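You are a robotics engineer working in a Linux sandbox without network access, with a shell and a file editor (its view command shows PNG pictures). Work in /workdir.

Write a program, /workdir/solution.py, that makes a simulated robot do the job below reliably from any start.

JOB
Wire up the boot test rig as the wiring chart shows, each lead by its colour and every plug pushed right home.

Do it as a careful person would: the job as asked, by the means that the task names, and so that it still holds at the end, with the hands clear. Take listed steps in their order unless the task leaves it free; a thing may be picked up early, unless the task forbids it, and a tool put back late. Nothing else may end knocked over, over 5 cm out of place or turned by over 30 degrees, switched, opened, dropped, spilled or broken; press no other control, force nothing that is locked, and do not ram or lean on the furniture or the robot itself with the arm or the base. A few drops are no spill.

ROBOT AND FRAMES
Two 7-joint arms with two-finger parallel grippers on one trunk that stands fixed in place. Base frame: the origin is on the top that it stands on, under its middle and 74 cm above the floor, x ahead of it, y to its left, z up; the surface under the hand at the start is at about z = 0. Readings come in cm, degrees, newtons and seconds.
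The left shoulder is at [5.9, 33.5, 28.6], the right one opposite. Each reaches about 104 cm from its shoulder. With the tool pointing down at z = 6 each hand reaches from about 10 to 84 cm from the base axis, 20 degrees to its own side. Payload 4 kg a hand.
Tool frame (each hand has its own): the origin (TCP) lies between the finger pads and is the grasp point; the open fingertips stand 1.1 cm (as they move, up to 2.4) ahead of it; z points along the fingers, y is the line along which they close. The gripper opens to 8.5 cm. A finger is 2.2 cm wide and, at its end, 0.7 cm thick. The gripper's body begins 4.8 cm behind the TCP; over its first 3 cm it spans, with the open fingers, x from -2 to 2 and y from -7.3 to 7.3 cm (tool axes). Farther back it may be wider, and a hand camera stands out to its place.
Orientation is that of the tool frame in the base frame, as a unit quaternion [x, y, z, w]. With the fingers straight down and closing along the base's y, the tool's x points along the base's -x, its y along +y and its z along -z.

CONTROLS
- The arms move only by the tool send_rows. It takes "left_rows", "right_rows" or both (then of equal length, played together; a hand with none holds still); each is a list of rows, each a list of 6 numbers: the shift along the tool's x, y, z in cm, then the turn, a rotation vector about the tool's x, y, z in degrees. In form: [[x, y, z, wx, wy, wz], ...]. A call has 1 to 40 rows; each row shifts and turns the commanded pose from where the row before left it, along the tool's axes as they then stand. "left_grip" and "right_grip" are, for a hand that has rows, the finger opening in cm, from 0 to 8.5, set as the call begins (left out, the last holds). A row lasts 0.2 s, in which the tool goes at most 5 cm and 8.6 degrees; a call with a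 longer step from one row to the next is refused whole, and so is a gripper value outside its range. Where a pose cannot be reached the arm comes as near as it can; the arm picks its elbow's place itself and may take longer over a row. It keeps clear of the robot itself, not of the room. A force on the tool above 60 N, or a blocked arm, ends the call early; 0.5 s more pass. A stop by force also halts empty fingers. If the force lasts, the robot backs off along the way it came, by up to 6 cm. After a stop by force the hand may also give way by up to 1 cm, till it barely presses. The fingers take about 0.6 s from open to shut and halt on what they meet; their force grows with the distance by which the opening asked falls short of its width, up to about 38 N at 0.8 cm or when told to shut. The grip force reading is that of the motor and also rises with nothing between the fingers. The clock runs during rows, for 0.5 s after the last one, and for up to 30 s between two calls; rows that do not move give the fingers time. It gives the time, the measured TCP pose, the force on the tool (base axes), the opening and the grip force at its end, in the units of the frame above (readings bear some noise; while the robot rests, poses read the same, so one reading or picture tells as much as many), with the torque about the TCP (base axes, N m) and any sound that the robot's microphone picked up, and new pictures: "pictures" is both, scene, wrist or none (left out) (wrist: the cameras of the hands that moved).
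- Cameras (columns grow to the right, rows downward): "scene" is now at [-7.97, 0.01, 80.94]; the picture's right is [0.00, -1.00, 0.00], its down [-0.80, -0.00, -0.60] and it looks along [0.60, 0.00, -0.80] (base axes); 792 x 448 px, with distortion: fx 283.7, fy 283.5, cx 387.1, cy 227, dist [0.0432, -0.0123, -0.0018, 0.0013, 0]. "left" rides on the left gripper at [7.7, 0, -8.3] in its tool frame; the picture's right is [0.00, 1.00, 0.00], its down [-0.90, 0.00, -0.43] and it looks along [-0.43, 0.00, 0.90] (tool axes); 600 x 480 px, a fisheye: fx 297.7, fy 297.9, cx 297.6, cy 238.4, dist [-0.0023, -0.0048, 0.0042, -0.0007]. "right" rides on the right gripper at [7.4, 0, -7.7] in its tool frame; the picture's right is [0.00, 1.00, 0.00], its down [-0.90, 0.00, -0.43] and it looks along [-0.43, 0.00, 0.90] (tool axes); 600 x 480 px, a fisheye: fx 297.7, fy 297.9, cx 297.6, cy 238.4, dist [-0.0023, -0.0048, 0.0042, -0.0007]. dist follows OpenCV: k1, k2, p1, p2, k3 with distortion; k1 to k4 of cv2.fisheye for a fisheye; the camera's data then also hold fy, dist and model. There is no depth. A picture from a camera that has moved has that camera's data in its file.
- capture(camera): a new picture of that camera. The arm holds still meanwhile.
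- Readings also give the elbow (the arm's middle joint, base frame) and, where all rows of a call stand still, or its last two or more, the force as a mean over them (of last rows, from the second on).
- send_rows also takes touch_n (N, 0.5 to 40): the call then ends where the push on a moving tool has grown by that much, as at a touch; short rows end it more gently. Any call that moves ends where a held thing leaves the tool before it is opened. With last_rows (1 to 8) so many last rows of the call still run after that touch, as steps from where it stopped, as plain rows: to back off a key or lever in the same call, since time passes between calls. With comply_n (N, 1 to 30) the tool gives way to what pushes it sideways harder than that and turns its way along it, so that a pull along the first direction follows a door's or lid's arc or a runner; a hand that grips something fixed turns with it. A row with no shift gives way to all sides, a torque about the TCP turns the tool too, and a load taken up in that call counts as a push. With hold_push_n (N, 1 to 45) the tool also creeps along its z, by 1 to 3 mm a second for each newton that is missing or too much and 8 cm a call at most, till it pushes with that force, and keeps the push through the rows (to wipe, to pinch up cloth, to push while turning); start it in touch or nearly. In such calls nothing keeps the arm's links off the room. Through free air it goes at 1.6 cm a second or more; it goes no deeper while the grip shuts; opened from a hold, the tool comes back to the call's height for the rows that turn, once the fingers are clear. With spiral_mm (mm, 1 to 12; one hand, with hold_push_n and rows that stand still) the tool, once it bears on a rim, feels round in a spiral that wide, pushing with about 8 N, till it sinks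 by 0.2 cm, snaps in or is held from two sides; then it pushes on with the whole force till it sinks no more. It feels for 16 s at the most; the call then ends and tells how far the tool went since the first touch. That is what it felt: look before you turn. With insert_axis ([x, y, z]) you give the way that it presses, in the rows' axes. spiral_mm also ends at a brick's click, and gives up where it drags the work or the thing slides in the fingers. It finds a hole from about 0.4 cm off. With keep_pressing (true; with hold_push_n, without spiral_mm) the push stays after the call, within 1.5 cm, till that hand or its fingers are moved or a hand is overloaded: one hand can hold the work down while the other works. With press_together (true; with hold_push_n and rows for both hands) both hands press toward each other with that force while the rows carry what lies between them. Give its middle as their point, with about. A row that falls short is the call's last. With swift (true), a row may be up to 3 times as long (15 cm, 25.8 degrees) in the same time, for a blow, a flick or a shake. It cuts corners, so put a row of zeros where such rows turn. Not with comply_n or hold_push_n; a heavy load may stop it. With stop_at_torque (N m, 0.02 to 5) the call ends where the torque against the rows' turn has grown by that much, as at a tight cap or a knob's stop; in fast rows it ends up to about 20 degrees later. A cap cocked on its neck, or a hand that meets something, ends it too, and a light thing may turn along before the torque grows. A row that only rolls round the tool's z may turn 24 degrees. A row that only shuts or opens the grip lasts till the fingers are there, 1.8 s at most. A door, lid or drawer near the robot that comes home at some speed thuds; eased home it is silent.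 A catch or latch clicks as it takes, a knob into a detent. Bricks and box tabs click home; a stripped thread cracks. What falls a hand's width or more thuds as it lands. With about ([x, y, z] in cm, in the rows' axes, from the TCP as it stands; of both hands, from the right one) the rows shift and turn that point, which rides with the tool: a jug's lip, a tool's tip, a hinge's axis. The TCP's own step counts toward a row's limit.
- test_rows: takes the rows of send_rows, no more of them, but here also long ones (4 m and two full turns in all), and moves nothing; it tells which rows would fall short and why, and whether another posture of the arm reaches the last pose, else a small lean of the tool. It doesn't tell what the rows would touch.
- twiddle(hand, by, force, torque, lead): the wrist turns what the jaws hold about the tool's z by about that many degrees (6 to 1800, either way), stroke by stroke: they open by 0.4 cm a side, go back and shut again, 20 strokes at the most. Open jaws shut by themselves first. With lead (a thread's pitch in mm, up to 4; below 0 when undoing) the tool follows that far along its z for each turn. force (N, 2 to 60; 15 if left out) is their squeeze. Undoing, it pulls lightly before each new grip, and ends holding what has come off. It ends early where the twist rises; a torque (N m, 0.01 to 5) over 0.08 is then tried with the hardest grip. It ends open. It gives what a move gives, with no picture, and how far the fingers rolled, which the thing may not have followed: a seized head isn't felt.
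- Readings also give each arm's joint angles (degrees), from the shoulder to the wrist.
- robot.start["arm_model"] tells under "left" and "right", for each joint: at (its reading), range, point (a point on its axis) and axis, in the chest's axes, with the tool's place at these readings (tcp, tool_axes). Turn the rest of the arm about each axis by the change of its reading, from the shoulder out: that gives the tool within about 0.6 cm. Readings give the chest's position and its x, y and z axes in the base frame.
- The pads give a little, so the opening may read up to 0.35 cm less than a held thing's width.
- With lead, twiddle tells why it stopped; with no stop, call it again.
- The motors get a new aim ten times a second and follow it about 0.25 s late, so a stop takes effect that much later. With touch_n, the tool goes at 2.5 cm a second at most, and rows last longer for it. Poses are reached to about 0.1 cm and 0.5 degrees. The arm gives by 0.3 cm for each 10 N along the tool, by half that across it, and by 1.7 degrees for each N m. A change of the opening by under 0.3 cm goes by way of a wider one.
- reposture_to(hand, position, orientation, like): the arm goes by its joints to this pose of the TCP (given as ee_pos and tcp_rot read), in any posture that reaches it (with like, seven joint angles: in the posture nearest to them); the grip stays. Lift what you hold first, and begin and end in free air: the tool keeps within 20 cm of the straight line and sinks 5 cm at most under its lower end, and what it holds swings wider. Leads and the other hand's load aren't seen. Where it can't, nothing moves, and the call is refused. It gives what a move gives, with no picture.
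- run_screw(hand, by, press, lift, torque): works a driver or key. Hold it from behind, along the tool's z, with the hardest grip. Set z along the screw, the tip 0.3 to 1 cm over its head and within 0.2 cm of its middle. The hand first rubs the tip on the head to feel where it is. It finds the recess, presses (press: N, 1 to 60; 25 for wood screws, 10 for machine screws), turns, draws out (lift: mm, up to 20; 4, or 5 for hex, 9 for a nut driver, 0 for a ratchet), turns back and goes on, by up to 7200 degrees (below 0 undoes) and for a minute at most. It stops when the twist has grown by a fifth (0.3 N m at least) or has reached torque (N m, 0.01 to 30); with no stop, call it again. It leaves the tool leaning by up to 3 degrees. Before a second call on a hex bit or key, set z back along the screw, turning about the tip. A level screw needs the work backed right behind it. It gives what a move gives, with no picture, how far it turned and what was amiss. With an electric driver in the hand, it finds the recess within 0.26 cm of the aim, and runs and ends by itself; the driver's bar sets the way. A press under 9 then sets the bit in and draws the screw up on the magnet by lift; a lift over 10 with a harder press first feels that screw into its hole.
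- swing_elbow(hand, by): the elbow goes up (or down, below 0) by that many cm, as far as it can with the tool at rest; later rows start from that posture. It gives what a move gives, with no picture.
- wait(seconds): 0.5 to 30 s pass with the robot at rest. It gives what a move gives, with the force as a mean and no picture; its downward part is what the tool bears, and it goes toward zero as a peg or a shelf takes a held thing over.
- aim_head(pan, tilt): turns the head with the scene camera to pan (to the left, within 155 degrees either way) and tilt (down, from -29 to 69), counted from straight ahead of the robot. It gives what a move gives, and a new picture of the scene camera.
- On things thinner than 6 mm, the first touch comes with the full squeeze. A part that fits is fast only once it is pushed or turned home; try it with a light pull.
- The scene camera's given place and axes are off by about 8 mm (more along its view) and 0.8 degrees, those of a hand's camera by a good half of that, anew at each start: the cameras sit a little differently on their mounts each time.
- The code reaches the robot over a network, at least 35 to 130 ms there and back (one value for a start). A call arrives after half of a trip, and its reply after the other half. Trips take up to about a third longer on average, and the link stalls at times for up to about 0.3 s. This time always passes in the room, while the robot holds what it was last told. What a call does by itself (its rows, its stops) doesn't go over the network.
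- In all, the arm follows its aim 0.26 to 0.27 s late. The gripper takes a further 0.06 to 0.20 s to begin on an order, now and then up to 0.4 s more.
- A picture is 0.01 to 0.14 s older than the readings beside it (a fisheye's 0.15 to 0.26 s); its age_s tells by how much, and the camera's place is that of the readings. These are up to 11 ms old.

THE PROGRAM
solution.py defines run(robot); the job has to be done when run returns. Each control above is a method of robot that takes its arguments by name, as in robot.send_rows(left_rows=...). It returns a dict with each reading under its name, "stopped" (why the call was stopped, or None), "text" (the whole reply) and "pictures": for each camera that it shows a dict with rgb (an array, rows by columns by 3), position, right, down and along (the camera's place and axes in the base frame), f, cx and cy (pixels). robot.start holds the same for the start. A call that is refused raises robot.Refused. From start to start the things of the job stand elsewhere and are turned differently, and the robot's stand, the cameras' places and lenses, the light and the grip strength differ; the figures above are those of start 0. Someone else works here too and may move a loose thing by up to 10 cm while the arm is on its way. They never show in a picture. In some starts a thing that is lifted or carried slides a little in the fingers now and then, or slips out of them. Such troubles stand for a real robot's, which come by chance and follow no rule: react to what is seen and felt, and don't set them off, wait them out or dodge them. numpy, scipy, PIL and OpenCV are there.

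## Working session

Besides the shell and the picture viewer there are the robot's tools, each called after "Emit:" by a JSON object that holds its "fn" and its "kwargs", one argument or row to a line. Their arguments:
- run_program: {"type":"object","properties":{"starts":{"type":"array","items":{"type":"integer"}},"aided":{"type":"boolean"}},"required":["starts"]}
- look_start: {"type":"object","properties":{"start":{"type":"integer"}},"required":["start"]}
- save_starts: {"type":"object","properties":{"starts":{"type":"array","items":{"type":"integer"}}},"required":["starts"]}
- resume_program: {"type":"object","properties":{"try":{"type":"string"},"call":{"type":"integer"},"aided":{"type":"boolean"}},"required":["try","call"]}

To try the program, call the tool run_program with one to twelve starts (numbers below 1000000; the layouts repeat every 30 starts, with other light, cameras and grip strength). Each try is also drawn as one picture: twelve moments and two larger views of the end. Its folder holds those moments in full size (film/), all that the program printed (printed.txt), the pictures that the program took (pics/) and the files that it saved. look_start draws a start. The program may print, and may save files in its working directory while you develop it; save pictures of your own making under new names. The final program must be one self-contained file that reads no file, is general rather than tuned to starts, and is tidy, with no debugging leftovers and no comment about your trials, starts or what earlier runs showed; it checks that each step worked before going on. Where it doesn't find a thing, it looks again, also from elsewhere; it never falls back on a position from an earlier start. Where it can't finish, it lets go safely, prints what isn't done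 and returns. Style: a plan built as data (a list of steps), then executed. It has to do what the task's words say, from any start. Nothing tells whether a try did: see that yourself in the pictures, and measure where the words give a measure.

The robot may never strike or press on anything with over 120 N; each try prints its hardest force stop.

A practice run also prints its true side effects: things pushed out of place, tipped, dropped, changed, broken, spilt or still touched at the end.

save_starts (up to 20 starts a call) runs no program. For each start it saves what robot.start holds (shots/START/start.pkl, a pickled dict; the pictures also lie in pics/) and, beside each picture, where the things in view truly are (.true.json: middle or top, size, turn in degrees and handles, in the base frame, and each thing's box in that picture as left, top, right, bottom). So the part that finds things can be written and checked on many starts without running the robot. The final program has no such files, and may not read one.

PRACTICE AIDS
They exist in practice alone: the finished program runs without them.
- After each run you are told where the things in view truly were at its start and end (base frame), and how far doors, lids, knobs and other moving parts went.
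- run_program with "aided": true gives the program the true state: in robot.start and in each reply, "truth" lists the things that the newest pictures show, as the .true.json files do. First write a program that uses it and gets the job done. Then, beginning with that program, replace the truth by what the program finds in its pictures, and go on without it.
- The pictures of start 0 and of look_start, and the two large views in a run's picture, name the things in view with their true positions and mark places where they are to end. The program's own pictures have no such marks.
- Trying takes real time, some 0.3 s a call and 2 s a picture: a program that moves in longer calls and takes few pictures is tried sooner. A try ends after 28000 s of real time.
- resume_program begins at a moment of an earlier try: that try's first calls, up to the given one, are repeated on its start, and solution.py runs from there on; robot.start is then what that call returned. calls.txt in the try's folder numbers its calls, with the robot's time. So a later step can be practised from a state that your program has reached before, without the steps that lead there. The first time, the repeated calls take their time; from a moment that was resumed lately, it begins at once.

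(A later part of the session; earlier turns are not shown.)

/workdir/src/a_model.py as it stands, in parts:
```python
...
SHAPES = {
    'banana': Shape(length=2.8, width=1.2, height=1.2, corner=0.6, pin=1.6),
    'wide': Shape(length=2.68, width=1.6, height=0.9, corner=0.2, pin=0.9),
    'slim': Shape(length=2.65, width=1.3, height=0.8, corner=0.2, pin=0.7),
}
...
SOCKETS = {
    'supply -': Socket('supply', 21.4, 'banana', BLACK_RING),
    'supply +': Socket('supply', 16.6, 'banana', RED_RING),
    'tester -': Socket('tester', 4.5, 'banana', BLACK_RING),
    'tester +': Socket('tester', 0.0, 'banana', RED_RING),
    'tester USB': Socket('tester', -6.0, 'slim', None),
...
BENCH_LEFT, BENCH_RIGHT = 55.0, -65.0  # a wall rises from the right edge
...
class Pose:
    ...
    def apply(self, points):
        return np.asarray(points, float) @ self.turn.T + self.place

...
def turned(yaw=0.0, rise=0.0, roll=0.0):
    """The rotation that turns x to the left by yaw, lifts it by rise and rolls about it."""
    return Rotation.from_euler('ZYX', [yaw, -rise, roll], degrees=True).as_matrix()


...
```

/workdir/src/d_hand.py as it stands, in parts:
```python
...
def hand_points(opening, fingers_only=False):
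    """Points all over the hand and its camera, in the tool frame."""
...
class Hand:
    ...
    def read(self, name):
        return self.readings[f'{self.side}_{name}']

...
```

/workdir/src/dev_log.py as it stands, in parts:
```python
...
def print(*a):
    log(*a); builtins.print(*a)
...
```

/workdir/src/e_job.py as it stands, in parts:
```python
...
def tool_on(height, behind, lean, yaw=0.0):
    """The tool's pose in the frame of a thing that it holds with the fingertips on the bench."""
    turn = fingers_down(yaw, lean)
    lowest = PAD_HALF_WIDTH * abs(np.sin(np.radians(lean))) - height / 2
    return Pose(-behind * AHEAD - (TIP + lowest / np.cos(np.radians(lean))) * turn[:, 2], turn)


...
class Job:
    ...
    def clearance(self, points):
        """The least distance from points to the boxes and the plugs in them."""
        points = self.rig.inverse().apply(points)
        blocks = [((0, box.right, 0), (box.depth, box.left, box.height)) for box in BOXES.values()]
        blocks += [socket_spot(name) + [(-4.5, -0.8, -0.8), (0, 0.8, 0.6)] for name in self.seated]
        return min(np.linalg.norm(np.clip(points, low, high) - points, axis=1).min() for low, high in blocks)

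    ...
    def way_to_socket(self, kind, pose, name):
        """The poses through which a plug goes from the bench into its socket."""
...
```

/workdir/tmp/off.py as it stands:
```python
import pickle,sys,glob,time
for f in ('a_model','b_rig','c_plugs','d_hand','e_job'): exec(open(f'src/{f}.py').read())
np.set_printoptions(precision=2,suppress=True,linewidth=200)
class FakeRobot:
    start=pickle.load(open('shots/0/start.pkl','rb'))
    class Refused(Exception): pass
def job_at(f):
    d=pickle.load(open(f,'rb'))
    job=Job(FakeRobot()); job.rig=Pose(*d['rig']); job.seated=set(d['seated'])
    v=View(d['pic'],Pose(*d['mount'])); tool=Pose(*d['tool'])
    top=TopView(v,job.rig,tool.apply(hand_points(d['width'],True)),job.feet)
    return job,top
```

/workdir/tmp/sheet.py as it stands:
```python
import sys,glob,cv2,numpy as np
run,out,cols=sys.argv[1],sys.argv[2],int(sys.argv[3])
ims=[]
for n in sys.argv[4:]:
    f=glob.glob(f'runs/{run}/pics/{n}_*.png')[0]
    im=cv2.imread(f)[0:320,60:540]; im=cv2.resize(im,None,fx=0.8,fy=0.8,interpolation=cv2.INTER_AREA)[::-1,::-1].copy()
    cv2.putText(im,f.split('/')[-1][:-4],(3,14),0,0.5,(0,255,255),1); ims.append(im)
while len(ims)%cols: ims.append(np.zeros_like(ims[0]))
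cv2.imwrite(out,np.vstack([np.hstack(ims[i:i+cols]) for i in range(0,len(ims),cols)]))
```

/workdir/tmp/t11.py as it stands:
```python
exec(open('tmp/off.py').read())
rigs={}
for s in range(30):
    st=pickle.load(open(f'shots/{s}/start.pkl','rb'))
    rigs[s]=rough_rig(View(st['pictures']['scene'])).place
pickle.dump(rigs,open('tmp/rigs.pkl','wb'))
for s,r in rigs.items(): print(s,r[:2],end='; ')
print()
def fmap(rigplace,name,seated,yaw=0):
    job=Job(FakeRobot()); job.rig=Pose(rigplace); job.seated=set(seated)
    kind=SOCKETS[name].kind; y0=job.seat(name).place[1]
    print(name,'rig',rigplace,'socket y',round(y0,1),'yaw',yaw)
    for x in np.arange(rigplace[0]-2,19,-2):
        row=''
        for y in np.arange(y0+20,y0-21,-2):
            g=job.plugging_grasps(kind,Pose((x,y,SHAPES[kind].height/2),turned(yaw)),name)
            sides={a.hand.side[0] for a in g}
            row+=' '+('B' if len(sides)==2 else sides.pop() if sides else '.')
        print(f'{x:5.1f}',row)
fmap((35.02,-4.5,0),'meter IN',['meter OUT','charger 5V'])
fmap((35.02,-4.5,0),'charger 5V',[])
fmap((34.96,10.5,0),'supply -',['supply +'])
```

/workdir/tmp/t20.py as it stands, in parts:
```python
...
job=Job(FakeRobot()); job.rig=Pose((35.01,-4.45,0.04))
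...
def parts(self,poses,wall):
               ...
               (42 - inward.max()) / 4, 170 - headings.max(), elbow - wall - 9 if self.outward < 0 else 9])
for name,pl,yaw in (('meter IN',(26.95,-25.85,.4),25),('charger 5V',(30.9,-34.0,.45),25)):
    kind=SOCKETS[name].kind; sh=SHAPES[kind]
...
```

Emit:
{"fn": "run_program", "kwargs": {
  "starts": [148,149,150,151,152,153,160,165,176,190]
}}

```text
start 148: the program ran to its end; ended at 459 s after 246 calls; force stops 0; side effects: none; picture: runs/037_start148/film.png
truly, at the start (base frame, cm): black lead middle [23.9, 14.8, 0.2]; black banana plug middle [32.4, 22.0, 0.6], turned -73.0 degrees; black banana plug middle [35.0, 13.4, 0.6], turned -73.0 degrees; red lead middle [23.7, 2.9, 0.2]; red banana plug middle [34.4, 6.1, 0.6], turned -97.0 degrees; red banana plug middle [33.3, -2.8, 0.6], turned -97.0 degrees; blue lead middle [20.5, -20.4, 0.3]; blue slim usb plug middle [31.0, -17.2, 0.4], turned -97.0 degrees; blue wide usb plug middle [29.4, -25.8, 0.5], turned -96.0 degrees; white lead middle [18.0, -29.8, 0.4]; white slim usb plug middle [28.6, -31.3, 0.4], turned -122.0 degrees; white wide usb plug middle [23.9, -38.9, 0.5], turned -123.0 degrees
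truly, at the end (base frame, cm): black lead middle [29.7, 8.4, 2.7]; black banana plug middle [39.0, 16.9, 5.0], turned -90.0 degrees; black banana plug middle [39.0, 0.0, 5.0], turned -90.0 degrees; red lead middle [29.7, 3.9, 2.6]; red banana plug middle [39.0, 12.1, 5.0], turned -90.0 degrees; red banana plug middle [39.0, -4.5, 5.0], turned -91.0 degrees; blue lead middle [29.6, -17.9, 2.9]; blue slim usb plug middle [38.5, -10.6, 5.0], turned -87.0 degrees; blue wide usb plug middle [38.6, -21.6, 5.1], turned -89.0 degrees; white lead middle [29.8, -29.9, 3.5]; white slim usb plug middle [38.5, -26.4, 5.0], turned -92.0 degrees; white wide usb plug middle [38.6, -38.5, 5.1], turned -90.0 degrees
Plug white into charger 5V: its plug lay out of reach
Plug white into charger 5V: its plug lay out of reach
All eight plugs are home.

start 149: the program ran to its end; ended at 377 s after 208 calls; force stops 0; side effects: none; picture: runs/037_start149/film.png
truly, at the start (base frame, cm): black lead middle [21.5, 31.9, 0.2]; black banana plug middle [32.6, 32.2, 0.6], turned -113.0 degrees; black banana plug middle [29.2, 23.9, 0.6], turned -113.0 degrees; red lead middle [28.4, 18.1, 0.2]; red banana plug middle [39.5, 19.0, 0.6], turned -109.0 degrees; red banana plug middle [36.5, 10.5, 0.6], turned -109.0 degrees; blue lead middle [26.9, -7.0, 0.2]; blue slim usb plug middle [36.8, -2.9, 0.4], turned -92.0 degrees; blue wide usb plug middle [36.5, -11.9, 0.5], turned -92.0 degrees; white lead middle [24.3, -22.0, 0.2]; white slim usb plug middle [35.0, -22.2, 0.4], turned -116.0 degrees; white wide usb plug middle [31.2, -30.3, 0.5], turned -116.0 degrees
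truly, at the end (base frame, cm): black lead middle [34.7, 18.3, 2.8]; black banana plug middle [44.0, 26.9, 5.0], turned -90.0 degrees; black banana plug middle [44.0, 10.0, 5.0], turned -90.0 degrees; red lead middle [34.7, 13.8, 2.6]; red banana plug middle [44.0, 22.1, 5.0], turned -90.0 degrees; red banana plug middle [44.0, 5.5, 5.0], turned -90.0 degrees; blue lead middle [34.2, -6.1, 3.1]; blue slim usb plug middle [43.5, -0.5, 5.0], turned -90.0 degrees; blue wide usb plug middle [43.6, -11.6, 5.1], turned -90.0 degrees; white lead middle [34.3, -22.5, 3.0]; white slim usb plug middle [43.5, -16.4, 5.0], turned -90.0 degrees; white wide usb plug middle [43.6, -28.5, 5.1], turned -90.0 degrees
All eight plugs are home.

start 150: the program ran to its end; ended at 353 s after 203 calls; force stops 0; side effects: none; picture: runs/037_start150/film.png
truly, at the start (base frame, cm): black lead middle [27.0, 26.0, 0.2]; black banana plug middle [35.9, 32.7, 0.6], turned -77.0 degrees; black banana plug middle [37.9, 23.9, 0.6], turned -77.0 degrees; red lead middle [28.9, 8.7, 0.2]; red banana plug middle [39.1, 13.1, 0.6], turned -90.0 degrees; red banana plug middle [39.0, 4.1, 0.6], turned -90.0 degrees; blue lead middle [24.3, -8.3, 0.2]; blue slim usb plug middle [33.2, -2.3, 0.4], turned -81.0 degrees; blue wide usb plug middle [34.8, -11.2, 0.5], turned -81.0 degrees; white lead middle [27.9, -21.7, 0.2]; white slim usb plug middle [37.7, -17.5, 0.4], turned -92.0 degrees; white wide usb plug middle [37.6, -26.5, 0.5], turned -92.0 degrees
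truly, at the end (base frame, cm): black lead middle [34.7, 13.4, 2.8]; black banana plug middle [44.0, 21.9, 5.0], turned -90.0 degrees; black banana plug middle [44.0, 5.0, 5.0], turned -90.0 degrees; red lead middle [34.7, 8.9, 2.6]; red banana plug middle [44.0, 17.1, 5.0], turned -90.0 degrees; red banana plug middle [44.0, 0.5, 5.0], turned -90.0 degrees; blue lead middle [34.2, -11.1, 3.1]; blue slim usb plug middle [43.5, -5.5, 5.1], turned -90.0 degrees; blue wide usb plug middle [43.6, -16.6, 5.1], turned -90.0 degrees; white lead middle [34.3, -27.5, 3.1]; white slim usb plug middle [43.5, -21.4, 5.1], turned -90.0 degrees; white wide usb plug middle [43.6, -33.5, 5.1], turned -90.0 degrees
All eight plugs are home.

start 151: the program ran to its end; ended at 475 s after 253 calls; force stops 0; side effects: none; picture: runs/037_start151/film.png
truly, at the start (base frame, cm): black lead middle [23.2, 22.0, 0.2]; black banana plug middle [29.0, 31.5, 0.6], turned -55.0 degrees; black banana plug middle [34.1, 24.1, 0.6], turned -55.0 degrees; red lead middle [28.5, 9.6, 0.2]; red banana plug middle [39.6, 8.4, 0.6], turned -120.0 degrees; red banana plug middle [35.1, 0.6, 0.6], turned -120.0 degrees; blue lead middle [27.5, -9.2, 0.2]; blue slim usb plug middle [38.2, -8.8, 0.4], turned -113.0 degrees; blue wide usb plug middle [34.8, -17.1, 0.5], turned -113.0 degrees; white lead middle [20.7, -32.7, 0.2]; white slim usb plug middle [26.7, -23.8, 0.4], turned -59.0 degrees; white wide usb plug middle [31.5, -31.4, 0.5], turned -59.0 degrees
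truly, at the end (base frame, cm): black lead middle [34.7, 13.4, 2.8]; black banana plug middle [44.0, 21.9, 5.0], turned -90.0 degrees; black banana plug middle [44.0, 5.0, 5.0], turned -90.0 degrees; red lead middle [34.8, 8.9, 2.6]; red banana plug middle [44.0, 17.1, 5.0], turned -90.0 degrees; red banana plug middle [44.0, 0.5, 5.0], turned -90.0 degrees; blue lead middle [34.2, -11.1, 3.0]; blue slim usb plug middle [43.5, -5.5, 5.0], turned -90.0 degrees; blue wide usb plug middle [43.6, -16.6, 5.1], turned -90.0 degrees; white lead middle [34.3, -27.5, 3.0]; white slim usb plug middle [43.5, -21.4, 5.0], turned -90.0 degrees; white wide usb plug middle [43.6, -33.5, 5.1], turned -90.0 degrees
Plug white into meter IN: its plug lay out of reach
Plug white into meter IN: its plug lay out of reach
All eight plugs are home.

start 152: the program ran to its end; ended at 510 s after 269 calls; force stops 0; side effects: none; picture: runs/037_start152/film.png
truly, at the start (base frame, cm): black lead middle [19.5, 21.3, 0.2]; black banana plug middle [30.1, 24.9, 0.6], turned -95.0 degrees; black banana plug middle [29.2, 15.9, 0.6], turned -96.0 degrees; red lead middle [14.3, 7.1, 0.2]; red banana plug middle [25.1, 10.0, 0.6], turned -98.0 degrees; red banana plug middle [23.8, 1.1, 0.6], turned -98.0 degrees; blue lead middle [11.7, -11.0, 0.2]; blue slim usb plug middle [21.1, -6.0, 0.4], turned -87.0 degrees; blue wide usb plug middle [21.7, -15.0, 0.5], turned -87.0 degrees; white lead middle [19.0, -32.3, 0.2]; white slim usb plug middle [27.4, -25.6, 0.4], turned -76.0 degrees; white wide usb plug middle [29.6, -34.3, 0.5], turned -76.0 degrees
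truly, at the end (base frame, cm): black lead middle [24.7, 8.4, 2.8]; black banana plug middle [34.0, 16.9, 5.0], turned -90.0 degrees; black banana plug middle [34.0, 0.0, 5.0], turned -90.0 degrees; red lead middle [24.7, 3.8, 2.6]; red banana plug middle [34.0, 12.1, 5.0], turned -90.0 degrees; red banana plug middle [34.0, -4.5, 5.0], turned -90.0 degrees; blue lead middle [24.2, -16.1, 3.0]; blue slim usb plug middle [33.5, -10.5, 5.1], turned -90.0 degrees; blue wide usb plug middle [33.6, -21.6, 5.1], turned -90.0 degrees; white lead middle [24.3, -32.5, 3.1]; white slim usb plug middle [33.5, -26.4, 5.1], turned -90.0 degrees; white wide usb plug middle [33.6, -38.5, 5.1], turned -90.0 degrees
Plug black into supply -: its plug lay out of reach
Plug white into charger 5V: its plug lay out of reach
Plug white into meter IN: its plug lay out of reach
All eight plugs are home.

start 153: the program ran to its end; ended at 461 s after 262 calls; force stops 0; side effects: none; picture: runs/037_start153/film.png
truly, at the start (base frame, cm): black lead middle [24.9, 21.5, 0.2]; black banana plug middle [34.4, 27.2, 0.6], turned -83.0 degrees; black banana plug middle [35.5, 18.3, 0.6], turned -83.0 degrees; red lead middle [27.9, 7.2, 0.2]; red banana plug middle [37.3, 13.0, 0.6], turned -82.0 degrees; red banana plug middle [38.5, 4.1, 0.6], turned -82.0 degrees; blue lead middle [30.5, -14.4, 0.2]; blue slim usb plug middle [39.5, -8.5, 0.4], turned -82.0 degrees; blue wide usb plug middle [40.9, -17.4, 0.5], turned -82.0 degrees; white lead middle [19.1, -34.8, 0.2]; white slim usb plug middle [24.6, -25.6, 0.4], turned -56.0 degrees; white wide usb plug middle [29.8, -33.0, 0.5], turned -56.0 degrees
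truly, at the end (base frame, cm): black lead middle [34.7, 13.4, 2.7]; black banana plug middle [44.0, 21.9, 5.0], turned -90.0 degrees; black banana plug middle [44.0, 5.0, 5.0], turned -90.0 degrees; red lead middle [34.8, 8.7, 2.6]; red banana plug middle [44.0, 17.1, 5.0], turned -90.0 degrees; red banana plug middle [44.0, 0.5, 5.0], turned -90.0 degrees; blue lead middle [34.2, -11.1, 3.1]; blue slim usb plug middle [43.5, -5.5, 5.0], turned -90.0 degrees; blue wide usb plug middle [43.6, -16.6, 5.1], turned -90.0 degrees; white lead middle [34.3, -27.2, 2.9]; white slim usb plug middle [43.5, -21.4, 5.0], turned -90.0 degrees; white wide usb plug middle [43.6, -33.5, 5.1], turned -90.0 degrees
Plug red into tester +: the fingers couldn't get at its plug
Plug white into meter IN: its plug lay out of reach
Plug white into charger 5V: its plug lay out of reach
All eight plugs are home.

start 160: the program ran to its end; ended at 1156 s after 617 calls; force stops 0; side effects: none; picture: runs/037_start160/film.png
truly, at the start (base frame, cm): black lead middle [21.1, 36.8, 0.2]; black banana plug middle [31.7, 40.2, 0.6], turned -96.0 degrees; black banana plug middle [30.7, 31.3, 0.6], turned -96.0 degrees; red lead middle [15.0, 12.6, 0.3]; red banana plug middle [23.1, 20.6, 0.6], turned -69.0 degrees; red banana plug middle [26.0, 12.2, 0.6], turned -68.0 degrees; blue lead middle [17.0, 4.4, 0.3]; blue slim usb plug middle [27.8, 5.2, 0.4], turned -108.0 degrees; blue wide usb plug middle [24.6, -3.2, 0.5], turned -112.0 degrees; white lead middle [16.0, -16.5, 0.2]; white slim usb plug middle [26.6, -18.3, 0.4], turned -125.0 degrees; white wide usb plug middle [21.5, -25.8, 0.5], turned -125.0 degrees
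truly, at the end (base frame, cm): black lead middle [27.1, 23.3, 4.2]; black banana plug middle [34.0, 31.9, 5.0], turned -89.0 degrees; black banana plug middle [34.0, 15.0, 5.0], turned -90.0 degrees; red lead middle [27.5, 17.2, 4.7]; red banana plug middle [33.9, 27.1, 5.0], turned -90.0 degrees; red banana plug middle [33.9, 10.5, 5.0], turned -90.0 degrees; blue lead middle [24.7, 0.2, 2.9]; blue slim usb plug middle [33.5, 4.5, 5.0], turned -91.0 degrees; blue wide usb plug middle [33.6, -6.6, 5.1], turned -90.0 degrees; white lead middle [24.3, -17.5, 3.0]; white slim usb plug middle [33.5, -11.4, 5.0], turned -90.0 degrees; white wide usb plug middle [33.6, -23.5, 5.1], turned -90.0 degrees
Plug red into supply +: its plug lay out of reach
Plug black into tester -: its plug lay out of reach
Plug black into supply -: its plug lay out of reach
Plug black into supply -: the fingers couldn't get at its plug
Plug black into supply -: its plug lay out of reach
Plug black into supply -: its plug lay out of reach
Plug black into supply -: the fingers couldn't get at its plug
Plug blue into tester USB: its plug lay out of reach
Plug white into charger 5V: its plug lay out of reach
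Plug blue into meter OUT: its plug wasn't where it had been seen
Plug blue into meter OUT: its plug lay out of reach
Plug blue into meter OUT: the fingers couldn't get at its plug
Plug blue into meter OUT: its plug lay out of reach
Plug blue into meter OUT: its plug lay out of reach
Plug blue into tester USB: its plug lay out of reach
All eight plugs are home.

start 165: the program ran to its end; ended at 474 s after 258 calls; force stops 0; side effects: none; picture: runs/037_start165/film.png
truly, at the start (base frame, cm): black lead middle [29.3, 22.3, 0.2]; black banana plug middle [39.0, 27.7, 0.6], turned -85.0 degrees; black banana plug middle [39.8, 18.7, 0.6], turned -85.0 degrees; red lead middle [21.1, -2.7, 0.2]; red banana plug middle [32.2, -4.2, 0.6], turned -122.0 degrees; red banana plug middle [27.4, -11.9, 0.6], turned -122.0 degrees; blue lead middle [24.8, -20.5, 0.2]; blue slim usb plug middle [35.3, -18.3, 0.4], turned -103.0 degrees; blue wide usb plug middle [33.4, -27.1, 0.5], turned -103.0 degrees; white lead middle [19.4, -35.8, 0.2]; white slim usb plug middle [29.9, -37.5, 0.4], turned -125.0 degrees; white wide usb plug middle [24.9, -45.0, 0.5], turned -125.0 degrees
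truly, at the end (base frame, cm): black lead middle [29.8, 3.2, 2.7]; black banana plug middle [39.0, 11.9, 5.0], turned -90.0 degrees; black banana plug middle [39.0, -5.0, 5.0], turned -90.0 degrees; red lead middle [29.8, -1.1, 2.5]; red banana plug middle [39.0, 7.1, 5.0], turned -90.0 degrees; red banana plug middle [39.0, -9.5, 5.0], turned -90.0 degrees; blue lead middle [29.2, -21.1, 3.0]; blue slim usb plug middle [38.5, -15.5, 5.0], turned -90.0 degrees; blue wide usb plug middle [38.6, -26.6, 5.1], turned -90.0 degrees; white lead middle [29.3, -37.3, 2.9]; white slim usb plug middle [38.5, -31.4, 5.0], turned -89.0 degrees; white wide usb plug middle [38.6, -43.5, 5.1], turned -90.0 degrees
Plug black into supply -: its plug lay out of reach
Plug white into meter IN: its plug lay out of reach
Plug white into charger 5V: its plug lay out of reach
All eight plugs are home.

start 176: the program ran to its end; ended at 456 s after 256 calls; force stops 0; side effects: none; picture: runs/037_start176/film.png
truly, at the start (base frame, cm): black lead middle [16.5, 24.1, 0.2]; black banana plug middle [27.6, 23.2, 0.6], turned -118.0 degrees; black banana plug middle [23.3, 15.3, 0.6], turned -118.0 degrees; red lead middle [17.2, 4.8, 0.2]; red banana plug middle [28.0, 7.8, 0.6], turned -98.0 degrees; red banana plug middle [26.7, -1.1, 0.6], turned -98.0 degrees; blue lead middle [19.2, -12.2, 0.2]; blue slim usb plug middle [29.9, -13.1, 0.4], turned -120.0 degrees; blue wide usb plug middle [25.5, -20.9, 0.5], turned -120.0 degrees; white lead middle [18.9, -34.7, 0.2]; white slim usb plug middle [25.7, -26.5, 0.4], turned -65.0 degrees; white wide usb plug middle [29.7, -34.6, 0.5], turned -65.0 degrees
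truly, at the end (base frame, cm): black lead middle [24.7, 8.3, 2.8]; black banana plug middle [34.0, 16.9, 5.0], turned -89.0 degrees; black banana plug middle [34.0, 0.0, 5.0], turned -90.0 degrees; red lead middle [24.7, 3.9, 2.6]; red banana plug middle [34.0, 12.1, 5.0], turned -90.0 degrees; red banana plug middle [34.0, -4.5, 5.0], turned -90.0 degrees; blue lead middle [24.2, -16.1, 3.1]; blue slim usb plug middle [33.5, -10.5, 5.0], turned -90.0 degrees; blue wide usb plug middle [33.6, -21.6, 5.1], turned -90.0 degrees; white lead middle [24.3, -32.6, 2.9]; white slim usb plug middle [33.5, -26.4, 5.1], turned -91.0 degrees; white wide usb plug middle [33.6, -38.5, 5.1], turned -91.0 degrees
Plug white into charger 5V: its plug lay out of reach
Plug white into meter IN: its plug lay out of reach
All eight plugs are home.

start 190: the program ran to its end; ended at 1710 s after 956 calls; force stops 0; side effects: none; picture: runs/037_start190/film.png
truly, at the start (base frame, cm): black lead middle [21.1, 36.8, 0.2]; black banana plug middle [31.7, 40.2, 0.6], turned -96.0 degrees; black banana plug middle [30.7, 31.3, 0.6], turned -96.0 degrees; red lead middle [15.0, 12.6, 0.3]; red banana plug middle [23.1, 20.6, 0.6], turned -69.0 degrees; red banana plug middle [26.0, 12.2, 0.6], turned -68.0 degrees; blue lead middle [17.0, 4.4, 0.3]; blue slim usb plug middle [27.8, 5.2, 0.4], turned -108.0 degrees; blue wide usb plug middle [24.6, -3.2, 0.5], turned -112.0 degrees; white lead middle [16.0, -16.5, 0.2]; white slim usb plug middle [26.6, -18.3, 0.4], turned -125.0 degrees; white wide usb plug middle [21.5, -25.8, 0.5], turned -125.0 degrees
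truly, at the end (base frame, cm): black lead middle [25.2, 23.6, 2.4]; black banana plug middle [34.0, 31.9, 5.0], turned -90.0 degrees; black banana plug middle [34.0, 15.0, 5.0], turned -90.0 degrees; red lead middle [25.9, 16.1, 3.1]; red banana plug middle [34.0, 27.1, 5.0], turned -90.0 degrees; red banana plug middle [34.0, 10.5, 5.0], turned -90.0 degrees; blue lead middle [21.7, 0.7, 1.8]; blue slim usb plug middle [33.5, 4.5, 4.9], turned -92.0 degrees; blue wide usb plug middle [25.4, -8.4, 0.9], turned -93.0 degrees; white lead middle [24.3, -17.5, 3.0]; white slim usb plug middle [33.5, -11.4, 5.0], turned -90.0 degrees; white wide usb plug middle [33.6, -23.5, 5.1], turned -90.0 degrees
Plug red into supply +: its plug lay out of reach
Plug black into tester -: its plug lay out of reach
Plug black into supply -: its plug lay out of reach
Plug black into supply -: the fingers couldn't get at its plug
Plug black into supply -: its plug lay out of reach
Plug black into supply -: its plug lay out of reach
Plug black into supply -: the fingers couldn't get at its plug
Plug blue into tester USB: its plug lay out of reach
Plug blue into tester USB: its plug lay out of reach
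Plug blue into tester USB: its plug lay out of reach
Plug blue into tester USB: the fingers couldn't get at its plug
Plug blue into tester USB: the fingers didn't get a square hold (they closed to 0.0 cm)
Plug white into charger 5V: its plug lay out of reach
Plug blue into tester USB: the fingers didn't get a square hold (they closed to 0.0 cm)
Plug blue into tester USB: its plug lay out of reach
Plug blue into tester USB: the fingers couldn't get at its plug
Plug blue into tester USB: the fingers couldn't get at its plug
Plug blue into tester USB: the fingers couldn't get at its plug
Plug black into supply -: the fingers couldn't get at its plug
Plug blue into tester USB: the fingers couldn't get at its plug
Plug blue into tester USB: the fingers couldn't get at its plug
Plug blue into meter OUT: the fingers didn't get a square hold (they closed to 0.0 cm)
Plug blue into meter OUT: the fingers didn't get a square hold (they closed to 0.01 cm)
Plug blue into meter OUT: the fingers didn't get a square hold (they closed to 0.0 cm)
Plug blue into meter OUT: its plug lay out of reach
Plug blue into meter OUT: its plug lay out of reach
Plug blue into meter OUT: its plug didn't snap in
Plug blue into meter OUT: its plug didn't snap in
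Plug blue into meter OUT: its plug didn't snap in
Plug blue into meter OUT: its plug didn't snap in
Plug blue into meter OUT: its plug didn't snap in
Not done: blue in meter OUT
```

View /workdir/runs/037_start190/film.png

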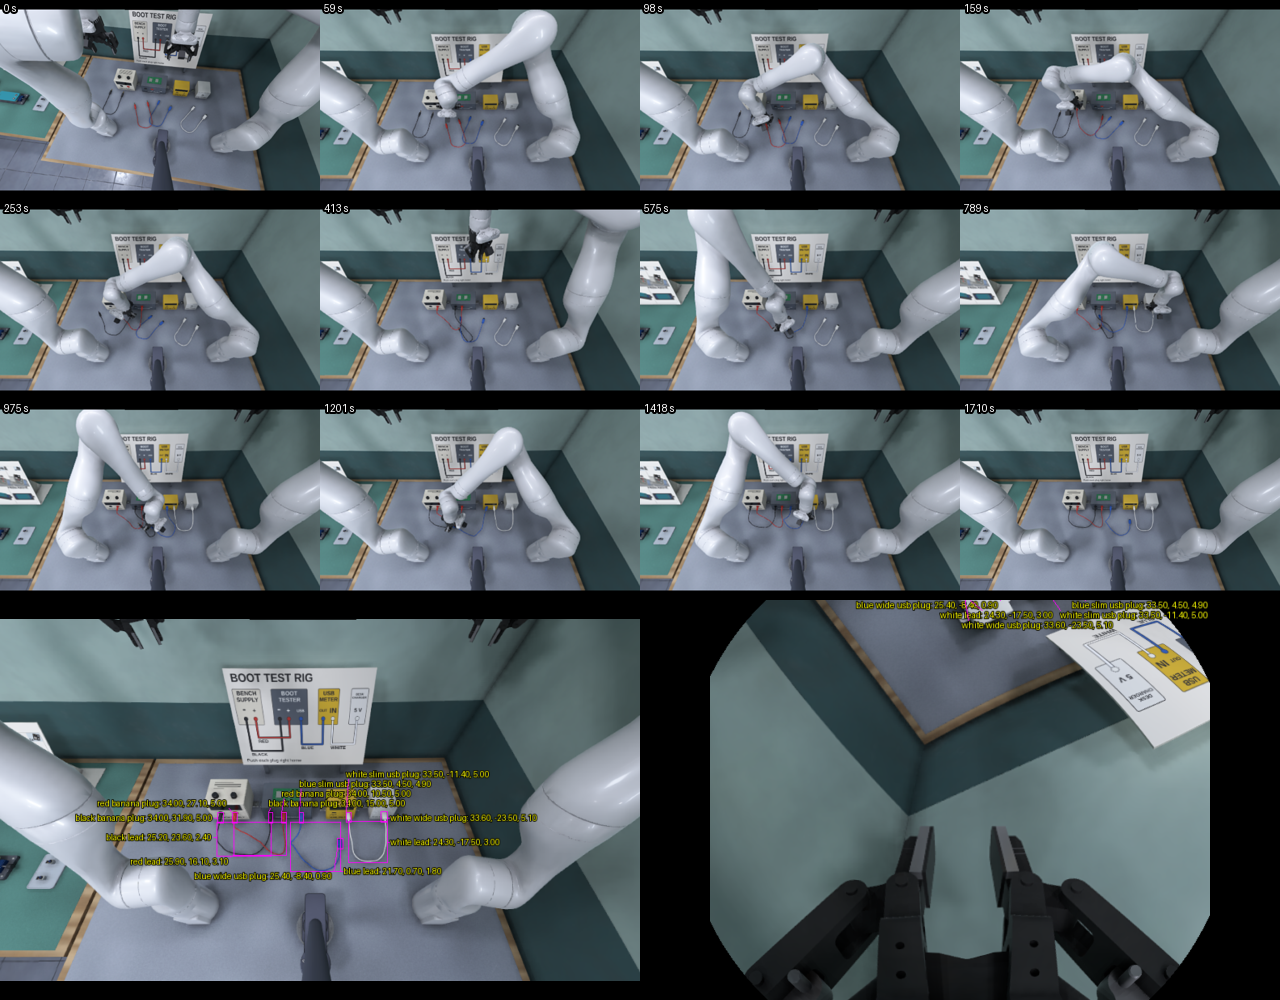

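```bash
cd /workdir; ls runs/037_start190/pics | grep png | sed 's/.png//' | tr '\n' ' '; cat > tmp/t22.py <<'E'
exec(open('tmp/t20.py').read().split('for name,pl,yaw')[0])
job.rig=Pose((35.0,10.5,0.04))
for name,pl,yaw in (('supply -',(32.7,40.1,.6),-6),('supply -',(31.7,31.2,.6),-6),('supply +',(24.0,21,.6),21),('tester -',(31.7,31.2,.6),-6)):
    kind=SOCKETS[name].kind; sh=SHAPES[kind]
    way=job.way_to_socket(kind,Pose(pl,turned(yaw)),name)
    print(name,[w.place.round(1).tolist() for w in way])
    for behind in (1.85,2.3):
      for lean in (14,11,8,5,2,-1):
        tool=tool_on(sh.height,behind,lean); poses=[w@tool for w in way]
        body=hand_points(sh.width+1)
        print(behind,lean,'clear',np.array([job.clearance(p.apply(body)) for p in poses]),*[ (h.side[0],parts(h,poses,job.rig.place[1]+BENCH_RIGHT)[:4]) for h in job.hands])
src=open('tmp/t11.py').read(); exec(src[src.index('def fmap'):src.index('fmap((35.02')])
fmap((35,10.5,0),'supply -',[]); fmap((35,10.5,0),'supply -',['tester -']); fmap((35,10.5,0),'supply -',['supply +','tester +','tester -']);fmap((35,10.5,0),'supply +',[]);fmap((35,10.5,0),'supply +',['supply -','tester -']); fmap((35,10.5,0),'tester -',[])
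E
python tmp/t22.py
```

```text
000_left 000_right 000_scene 006_scene 009_left 013_left 016_left 020_left 023_left 030_right 033_right 037_right 040_right 043_right 047_right 051_right 058_left 061_left 089_left 096_right 1009_left 1012_left 1017_right 115_right 118_right 137_left 163_left 168_right 186_left 209_left 213_left 218_right 241_left 264_left 283_left 289_right 310_left 313_left 331_left 348_left 365_left 383_left 386_left 404_left 422_right 427_left 446_right 469_right 474_left 491_left 494_left 497_left 512_left 528_left 531_left 549_left 552_left 589_left 592_left 619_left 624_right 655_left 660_right 677_left 680_left 685_right 688_right 692_right 720_right 723_right 754_left 757_left 774_left 777_left 780_left 783_left 786_left 789_left 792_left 807_left 810_left 825_left 828_left 842_left 845_left 863_left 881_left 884_left 889_right 892_right 895_right 915_right 918_right 939_right 942_right 962_right 965_right 985_right 988_right [ -0.    -0.   -30.95] [ 5.9  33.52 28.57]
supply - [[32.7, 40.1, 0.6], [31.1, 40.1, 4.0], [29.4, 40.1, 7.5], [31.0, 36.0, 7.5], [32.6, 31.9, 7.5], [33.0, 31.9, 5.0], [35.0, 31.9, 5.0]]
1.85 14 clear [3.79 5.32 6.93 4.7  3.05 2.65 0.65] ('l', array([-6.78, 50.89, 48.06,  1.76])) ('r', array([42.71, -4.69, -3.81, 28.87]))
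1.85 11 clear [3.42 5.1  6.72 4.7  3.05 2.6  0.6 ] ('l', array([-5.32, 49.21, 48.5 ,  2.57])) ('r', array([43.2 , -4.92, -2.28, 28.53]))
1.85 8 clear [2.83 4.89 6.49 4.47 2.84 2.39 0.39] ('l', array([-3.86, 47.55, 48.99,  3.26])) ('r', array([43.72, -5.2 , -0.8 , 28.2 ]))
1.85 5 clear [2.26 4.66 6.27 4.25 2.61 2.18 0.18] ('l', array([-2.4 , 45.9 , 49.52,  3.85])) ('r', array([44.27, -5.51,  0.72, 27.87]))
1.85 2 clear [1.71 4.21 6.07 4.04 2.39 1.98 0.  ] ('l', array([-0.96, 44.27, 50.08,  4.36])) ('r', array([44.85, -5.85,  2.27, 27.54]))
1.85 -1 clear [1.18 3.78 5.88 3.84 2.19 1.75 0.  ] ('l', array([ 0.47, 42.65, 50.69,  4.8 ])) ('r', array([45.46, -6.22,  3.84, 27.22]))
2.3 14 clear [4.22 5.77 7.37 5.15 3.5  3.1  1.1 ] ('l', array([-7.13, 51.3 , 47.95,  1.52])) ('r', array([42.59, -4.66, -4.24, 28.96]))
2.3 11 clear [3.86 5.54 7.16 5.15 3.5  3.05 1.05] ('l', array([-5.68, 49.62, 48.38,  2.37])) ('r', array([43.08, -4.86, -2.66, 28.62]))
2.3 8 clear [3.28 5.33 6.93 4.92 3.28 2.84 0.84] ('l', array([-4.22, 47.96, 48.86,  3.09])) ('r', array([43.59, -5.13, -1.19, 28.29]))
2.3 5 clear [2.71 5.09 6.72 4.69 3.05 2.63 0.63] ('l', array([-2.77, 46.32, 49.38,  3.71])) ('r', array([44.13, -5.42,  0.31, 27.95]))
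2.3 2 clear [2.14 4.65 6.51 4.49 2.84 2.43 0.43] ('l', array([-1.33, 44.7 , 49.93,  4.23])) ('r', array([44.7 , -5.75,  1.86, 27.62]))
2.3 -1 clear [1.54 4.22 6.32 4.29 2.64 2.2  0.2 ] ('l', array([ 0.09, 43.08, 50.52,  4.69])) ('r', array([45.3 , -6.12,  3.42, 27.3 ]))
supply - [[31.7, 31.2, 0.6], [30.6, 31.2, 4.0], [29.4, 31.2, 7.5], [31.0, 31.6, 7.5], [32.6, 31.9, 7.5], [33.0, 31.9, 5.0], [35.0, 31.9, 5.0]]
1.85 14 clear [3.75 4.89 6.04 4.55 3.05 2.65 0.65] ('l', array([-8.97, 50.89, 47.67, 10.15])) ('r', array([42.3 ,  3.26, -5.59, 28.87]))
1.85 11 clear [3.52 4.74 5.92 4.5  3.05 2.6  0.6 ] ('l', array([-7.26, 49.21, 47.86, 10.19])) ('r', array([42.56,  2.72, -3.9 , 28.53]))
1.85 8 clear [2.94 4.53 5.69 4.26 2.84 2.39 0.39] ('l', array([-5.57, 47.55, 48.1 , 10.21])) ('r', array([42.86,  2.15, -2.19, 28.2 ]))
1.85 5 clear [2.37 4.25 5.48 4.04 2.61 2.18 0.18] ('l', array([-3.89, 45.9 , 48.38, 10.24])) ('r', array([43.2 ,  1.56, -0.48, 27.87]))
1.85 2 clear [1.82 3.82 5.27 3.83 2.39 1.98 0.  ] ('l', array([-2.25, 44.27, 48.7 , 10.26])) ('r', array([43.56,  0.93,  1.24, 27.54]))
1.85 -1 clear [1.26 3.4  5.08 3.63 2.19 1.75 0.  ] ('l', array([-0.62, 42.65, 49.06, 10.27])) ('r', array([43.95,  0.28,  2.95, 27.22]))
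2.3 14 clear [4.2  5.34 6.49 5.   3.5  3.1  1.1 ] ('l', array([-9.4 , 51.3 , 47.62, 10.14])) ('r', array([42.24,  3.38, -6.04, 28.96]))
2.3 11 clear [3.96 5.19 6.37 4.94 3.5  3.05 1.05] ('l', array([-7.68, 49.62, 47.8 , 10.18])) ('r', array([42.5 ,  2.85, -4.35, 28.62]))
2.3 8 clear [3.38 4.97 6.14 4.71 3.28 2.84 0.84] ('l', array([-6.  , 47.96, 48.03, 10.21])) ('r', array([42.78,  2.3 , -2.64, 28.29]))
2.3 5 clear [2.82 4.69 5.92 4.49 3.05 2.63 0.63] ('l', array([-4.32, 46.32, 48.3 , 10.23])) ('r', array([43.11,  1.71, -0.93, 27.95]))
2.3 2 clear [2.22 4.26 5.72 4.28 2.84 2.43 0.43] ('l', array([-2.68, 44.7 , 48.61, 10.25])) ('r', array([43.46,  1.1 ,  0.79, 27.62]))
2.3 -1 clear [1.62 3.84 5.53 4.08 2.64 2.2  0.2 ] ('l', array([-1.05, 43.08, 48.96, 10.27])) ('r', array([43.85,  0.46,  2.5 , 27.3 ]))
supply + [[24.0, 21.0, 0.6], [24.0, 21.0, 4.0], [24.0, 21.0, 7.5], [28.3, 24.0, 7.5], [32.6, 27.1, 7.5], [33.0, 27.1, 5.0], [35.0, 27.1, 5.0]]
1.85 14 clear [10.01 10.74 10.99  7.07  3.05  2.65  0.65] ('l', array([-6.71, 49.99, 32.27, 15.11])) ('r', array([26.44,  7.81, -2.42, 25.24]))
1.85 11 clear [ 9.5  10.53 10.99  7.05  3.05  2.6   0.6 ] ('l', array([-6.33, 48.38, 33.17, 14.76])) ('r', array([27.36,  7.23, -1.32, 24.84]))
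1.85 8 clear [ 8.98 10.31 10.86  6.82  2.84  2.39  0.39] ('l', array([-5.83, 46.77, 34.1 , 14.45])) ('r', array([28.31,  6.62, -0.3 , 24.46]))
1.85 5 clear [ 8.47  9.99 10.65  6.6   2.61  2.18  0.18] ('l', array([-5.21, 45.17, 35.08, 14.19])) ('r', array([29.3 ,  5.99,  0.31, 24.09]))
1.85 2 clear [ 7.95  9.51 10.43  6.4   2.39  1.98  0.  ] ('l', array([-4.48, 43.59, 36.1 , 13.95])) ('r', array([30.32,  5.33,  1.05, 23.73]))
1.85 -1 clear [ 7.45  9.05 10.23  6.21  2.19  1.75  0.  ] ('l', array([-3.66, 42.  , 37.14, 13.75])) ('r', array([31.37,  4.63,  1.89, 23.38]))
2.3 14 clear [10.42 11.16 11.39  7.52  3.5   3.1   1.1 ] ('l', array([-6.76, 50.39, 32.04, 15.21])) ('r', array([26.21,  7.94, -2.7 , 25.34]))
2.3 11 clear [ 9.9  10.95 11.39  7.5   3.5   3.05  1.05] ('l', array([-6.43, 48.78, 32.93, 14.84])) ('r', array([27.12,  7.38, -1.62, 24.95]))
2.3 8 clear [ 9.38 10.72 11.27  7.27  3.28  2.84  0.84] ('l', array([-5.96, 47.17, 33.85, 14.53])) ('r', array([28.06,  6.78, -0.45, 24.56]))
2.3 5 clear [ 8.87 10.34 11.05  7.05  3.05  2.63  0.63] ('l', array([-5.37, 45.58, 34.82, 14.25])) ('r', array([29.04,  6.15,  0.14, 24.18]))
2.3 2 clear [ 8.36  9.86 10.83  6.85  2.84  2.43  0.43] ('l', array([-4.68, 44.  , 35.83, 14.01])) ('r', array([30.05,  5.5 ,  0.84, 23.82]))
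2.3 -1 clear [ 7.86  9.38 10.62  6.66  2.64  2.2   0.2 ] ('l', array([-3.89, 42.42, 36.87, 13.8 ])) ('r', array([31.09,  4.82,  1.66, 23.47]))
tester - [[31.7, 31.2, 0.6], [30.6, 31.2, 4.0], [29.4, 31.2, 7.5], [31.0, 23.1, 7.5], [32.6, 15.0, 7.5], [33.0, 15.0, 5.0], [35.0, 15.0, 5.0]]
1.85 14 clear [3.75 4.89 6.04 4.55 3.05 2.65 0.65] ('l', array([-8.97, 43.96, 31.87, 10.15])) ('r', array([26.72,  3.94, -5.59, 27.55]))
1.85 11 clear [3.52 4.74 5.92 4.5  3.05 2.65 0.65] ('l', array([-7.26, 42.68, 32.45, 10.19])) ('r', array([27.36,  3.69, -3.9 , 27.13]))
1.85 8 clear [2.94 4.53 5.69 4.26 3.05 2.57 0.65] ('l', array([-5.57, 41.37, 33.09, 10.21])) ('r', array([28.04,  3.42, -2.19, 26.71]))
1.85 5 clear [2.37 4.25 5.48 4.04 3.06 2.32 0.66] ('l', array([-3.89, 40.04, 33.77, 10.24])) ('r', array([28.75,  3.12, -0.48, 26.3 ]))
1.85 2 clear [1.82 3.82 5.27 3.83 3.08 2.09 0.55] ('l', array([-2.25, 38.7 , 34.5 , 10.26])) ('r', array([29.49,  2.79,  1.24, 25.9 ]))
1.85 -1 clear [1.26 3.4  5.08 3.63 3.09 1.87 0.4 ] ('l', array([-0.62, 37.34, 35.28, 10.27])) ('r', array([30.27,  2.43,  2.95, 25.52]))
2.3 14 clear [4.2  5.34 6.49 5.   3.5  3.1  1.1 ] ('l', array([-9.4 , 44.27, 31.72, 10.14])) ('r', array([26.57,  3.98, -6.04, 27.67]))
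2.3 11 clear [3.96 5.19 6.37 4.94 3.5  3.1  1.1 ] ('l', array([-7.68, 43.  , 32.29, 10.18])) ('r', array([27.2 ,  3.75, -4.35, 27.24]))
2.3 8 clear [3.38 4.97 6.14 4.71 3.5  2.99 1.1 ] ('l', array([-6.  , 41.7 , 32.91, 10.21])) ('r', array([27.87,  3.49, -2.64, 26.82]))
2.3 5 clear [2.82 4.69 5.92 4.49 3.51 2.75 1.03] ('l', array([-4.32, 40.38, 33.59, 10.23])) ('r', array([28.57,  3.2 , -0.93, 26.41]))
2.3 2 clear [2.22 4.26 5.72 4.28 3.53 2.52 0.79] ('l', array([-2.68, 39.05, 34.31, 10.25])) ('r', array([29.3 ,  2.88,  0.79, 26.01]))
2.3 -1 clear [1.62 3.84 5.53 4.08 3.54 2.3  0.59] ('l', array([-1.05, 37.7 , 35.07, 10.27])) ('r', array([30.06,  2.53,  2.5 , 25.62]))
supply - rig (35, 10.5, 0) socket y 31.9 yaw 0
 33.0  . . . . . . . . . . . . . . r r r r r r r
 31.0  . . . . . . . . . . . . . . r r r r r r r
 29.0  . . . . . . . . . . . . . . . r r r r r r
 27.0  . . . . . . . . . . . . . . . . . r r r r
 25.0  . . . . . . . . . . . . . . . . . . . r r
 23.0  . . . . . . . . . . . . . . . . . . . . .
 21.0  . . . . . . . . . . . . . . . . . . . . .
supply - rig (35, 10.5, 0) socket y 31.9 yaw 0
 33.0  . . . . . . . . . . . . . . r r . . . . .
 31.0  . . . . . . . . . . . . . . r r r . . . .
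 29.0  . . . . . . . . . . . . . . . r r r . . r
 27.0  . . . . . . . . . . . . . . . . . r r r r
 25.0  . . . . . . . . . . . . . . . . . . . r r
 23.0  . . . . . . . . . . . . . . . . . . . . .
 21.0  . . . . . . . . . . . . . . . . . . . . .
supply - rig (35, 10.5, 0) socket y 31.9 yaw 0
 33.0  . . . . . . . . . . . . . . . . . . . . .
 31.0  . . . . . . . . . . . . . . . r r . . . .
 29.0  . . . . . . . . . . . . . . . r r r . . .
 27.0  . . . . . . . . . . . . . . . . . r r r r
 25.0  . . . . . . . . . . . . . . . . . . . r r
 23.0  . . . . . . . . . . . . . . . . . . . . .
 21.0  . . . . . . . . . . . . . . . . . . . . .
supply + rig (35, 10.5, 0) socket y 27.1 yaw 0
 33.0  . . . . . . . . . . . . r r r r r r r r r
 31.0  . . . . . . . . . . . . r r r r r r r r r
 29.0  . . . . . . . . . . . . r r r r r r r r r
 27.0  . . . . . . . . . . . . . . r r r r r r r
 25.0  . . . . . . . . . . . . . . . r r r r r r
 23.0  . . . . . . . . . . . . . . . . r r r r r
 21.0  . . . . . . . . . . . . . . . . . r r r r
supply + rig (35, 10.5, 0) socket y 27.1 yaw 0
 33.0  . . . . . . . . . . . . r . . . . . . . r
 31.0  . . . . . . . . . . . . r r r . . . . r r
 29.0  . . . . . . . . . . . . r r r r . r r r r
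 27.0  . . . . . . . . . . . . . . r r r r r r r
 25.0  . . . . . . . . . . . . . . . r r r r r r
 23.0  . . . . . . . . . . . . . . . . r r r r r
 21.0  . . . . . . . . . . . . . . . . . r r r r
tester - rig (35, 10.5, 0) socket y 15.0 yaw 0
 33.0  . r r r B B B B B B B B B B B B B B B B B
 31.0  . r r r r B B B B B B B B B B B B B B B B
 29.0  . r r r r r r B B B B B B B B B B B B B B
 27.0  . r r r r r r r r B B B B B B B B B B B B
 25.0  . . . . . r r r r r B B B B B B B B B B B
 23.0  . . . . . . . r r r r B B B B B B B B B B
 21.0  . . . . . . . . r r r r B B B B B B B B B
```

```bash
cd /workdir; python tmp/sheet.py 037_start190 tmp/v.png 4 047 096 168 218 264 313 386 427 497 552 680 757 780 792 810 828 845 881 895 915 918 939 942 988
```

```text
(no output)
```

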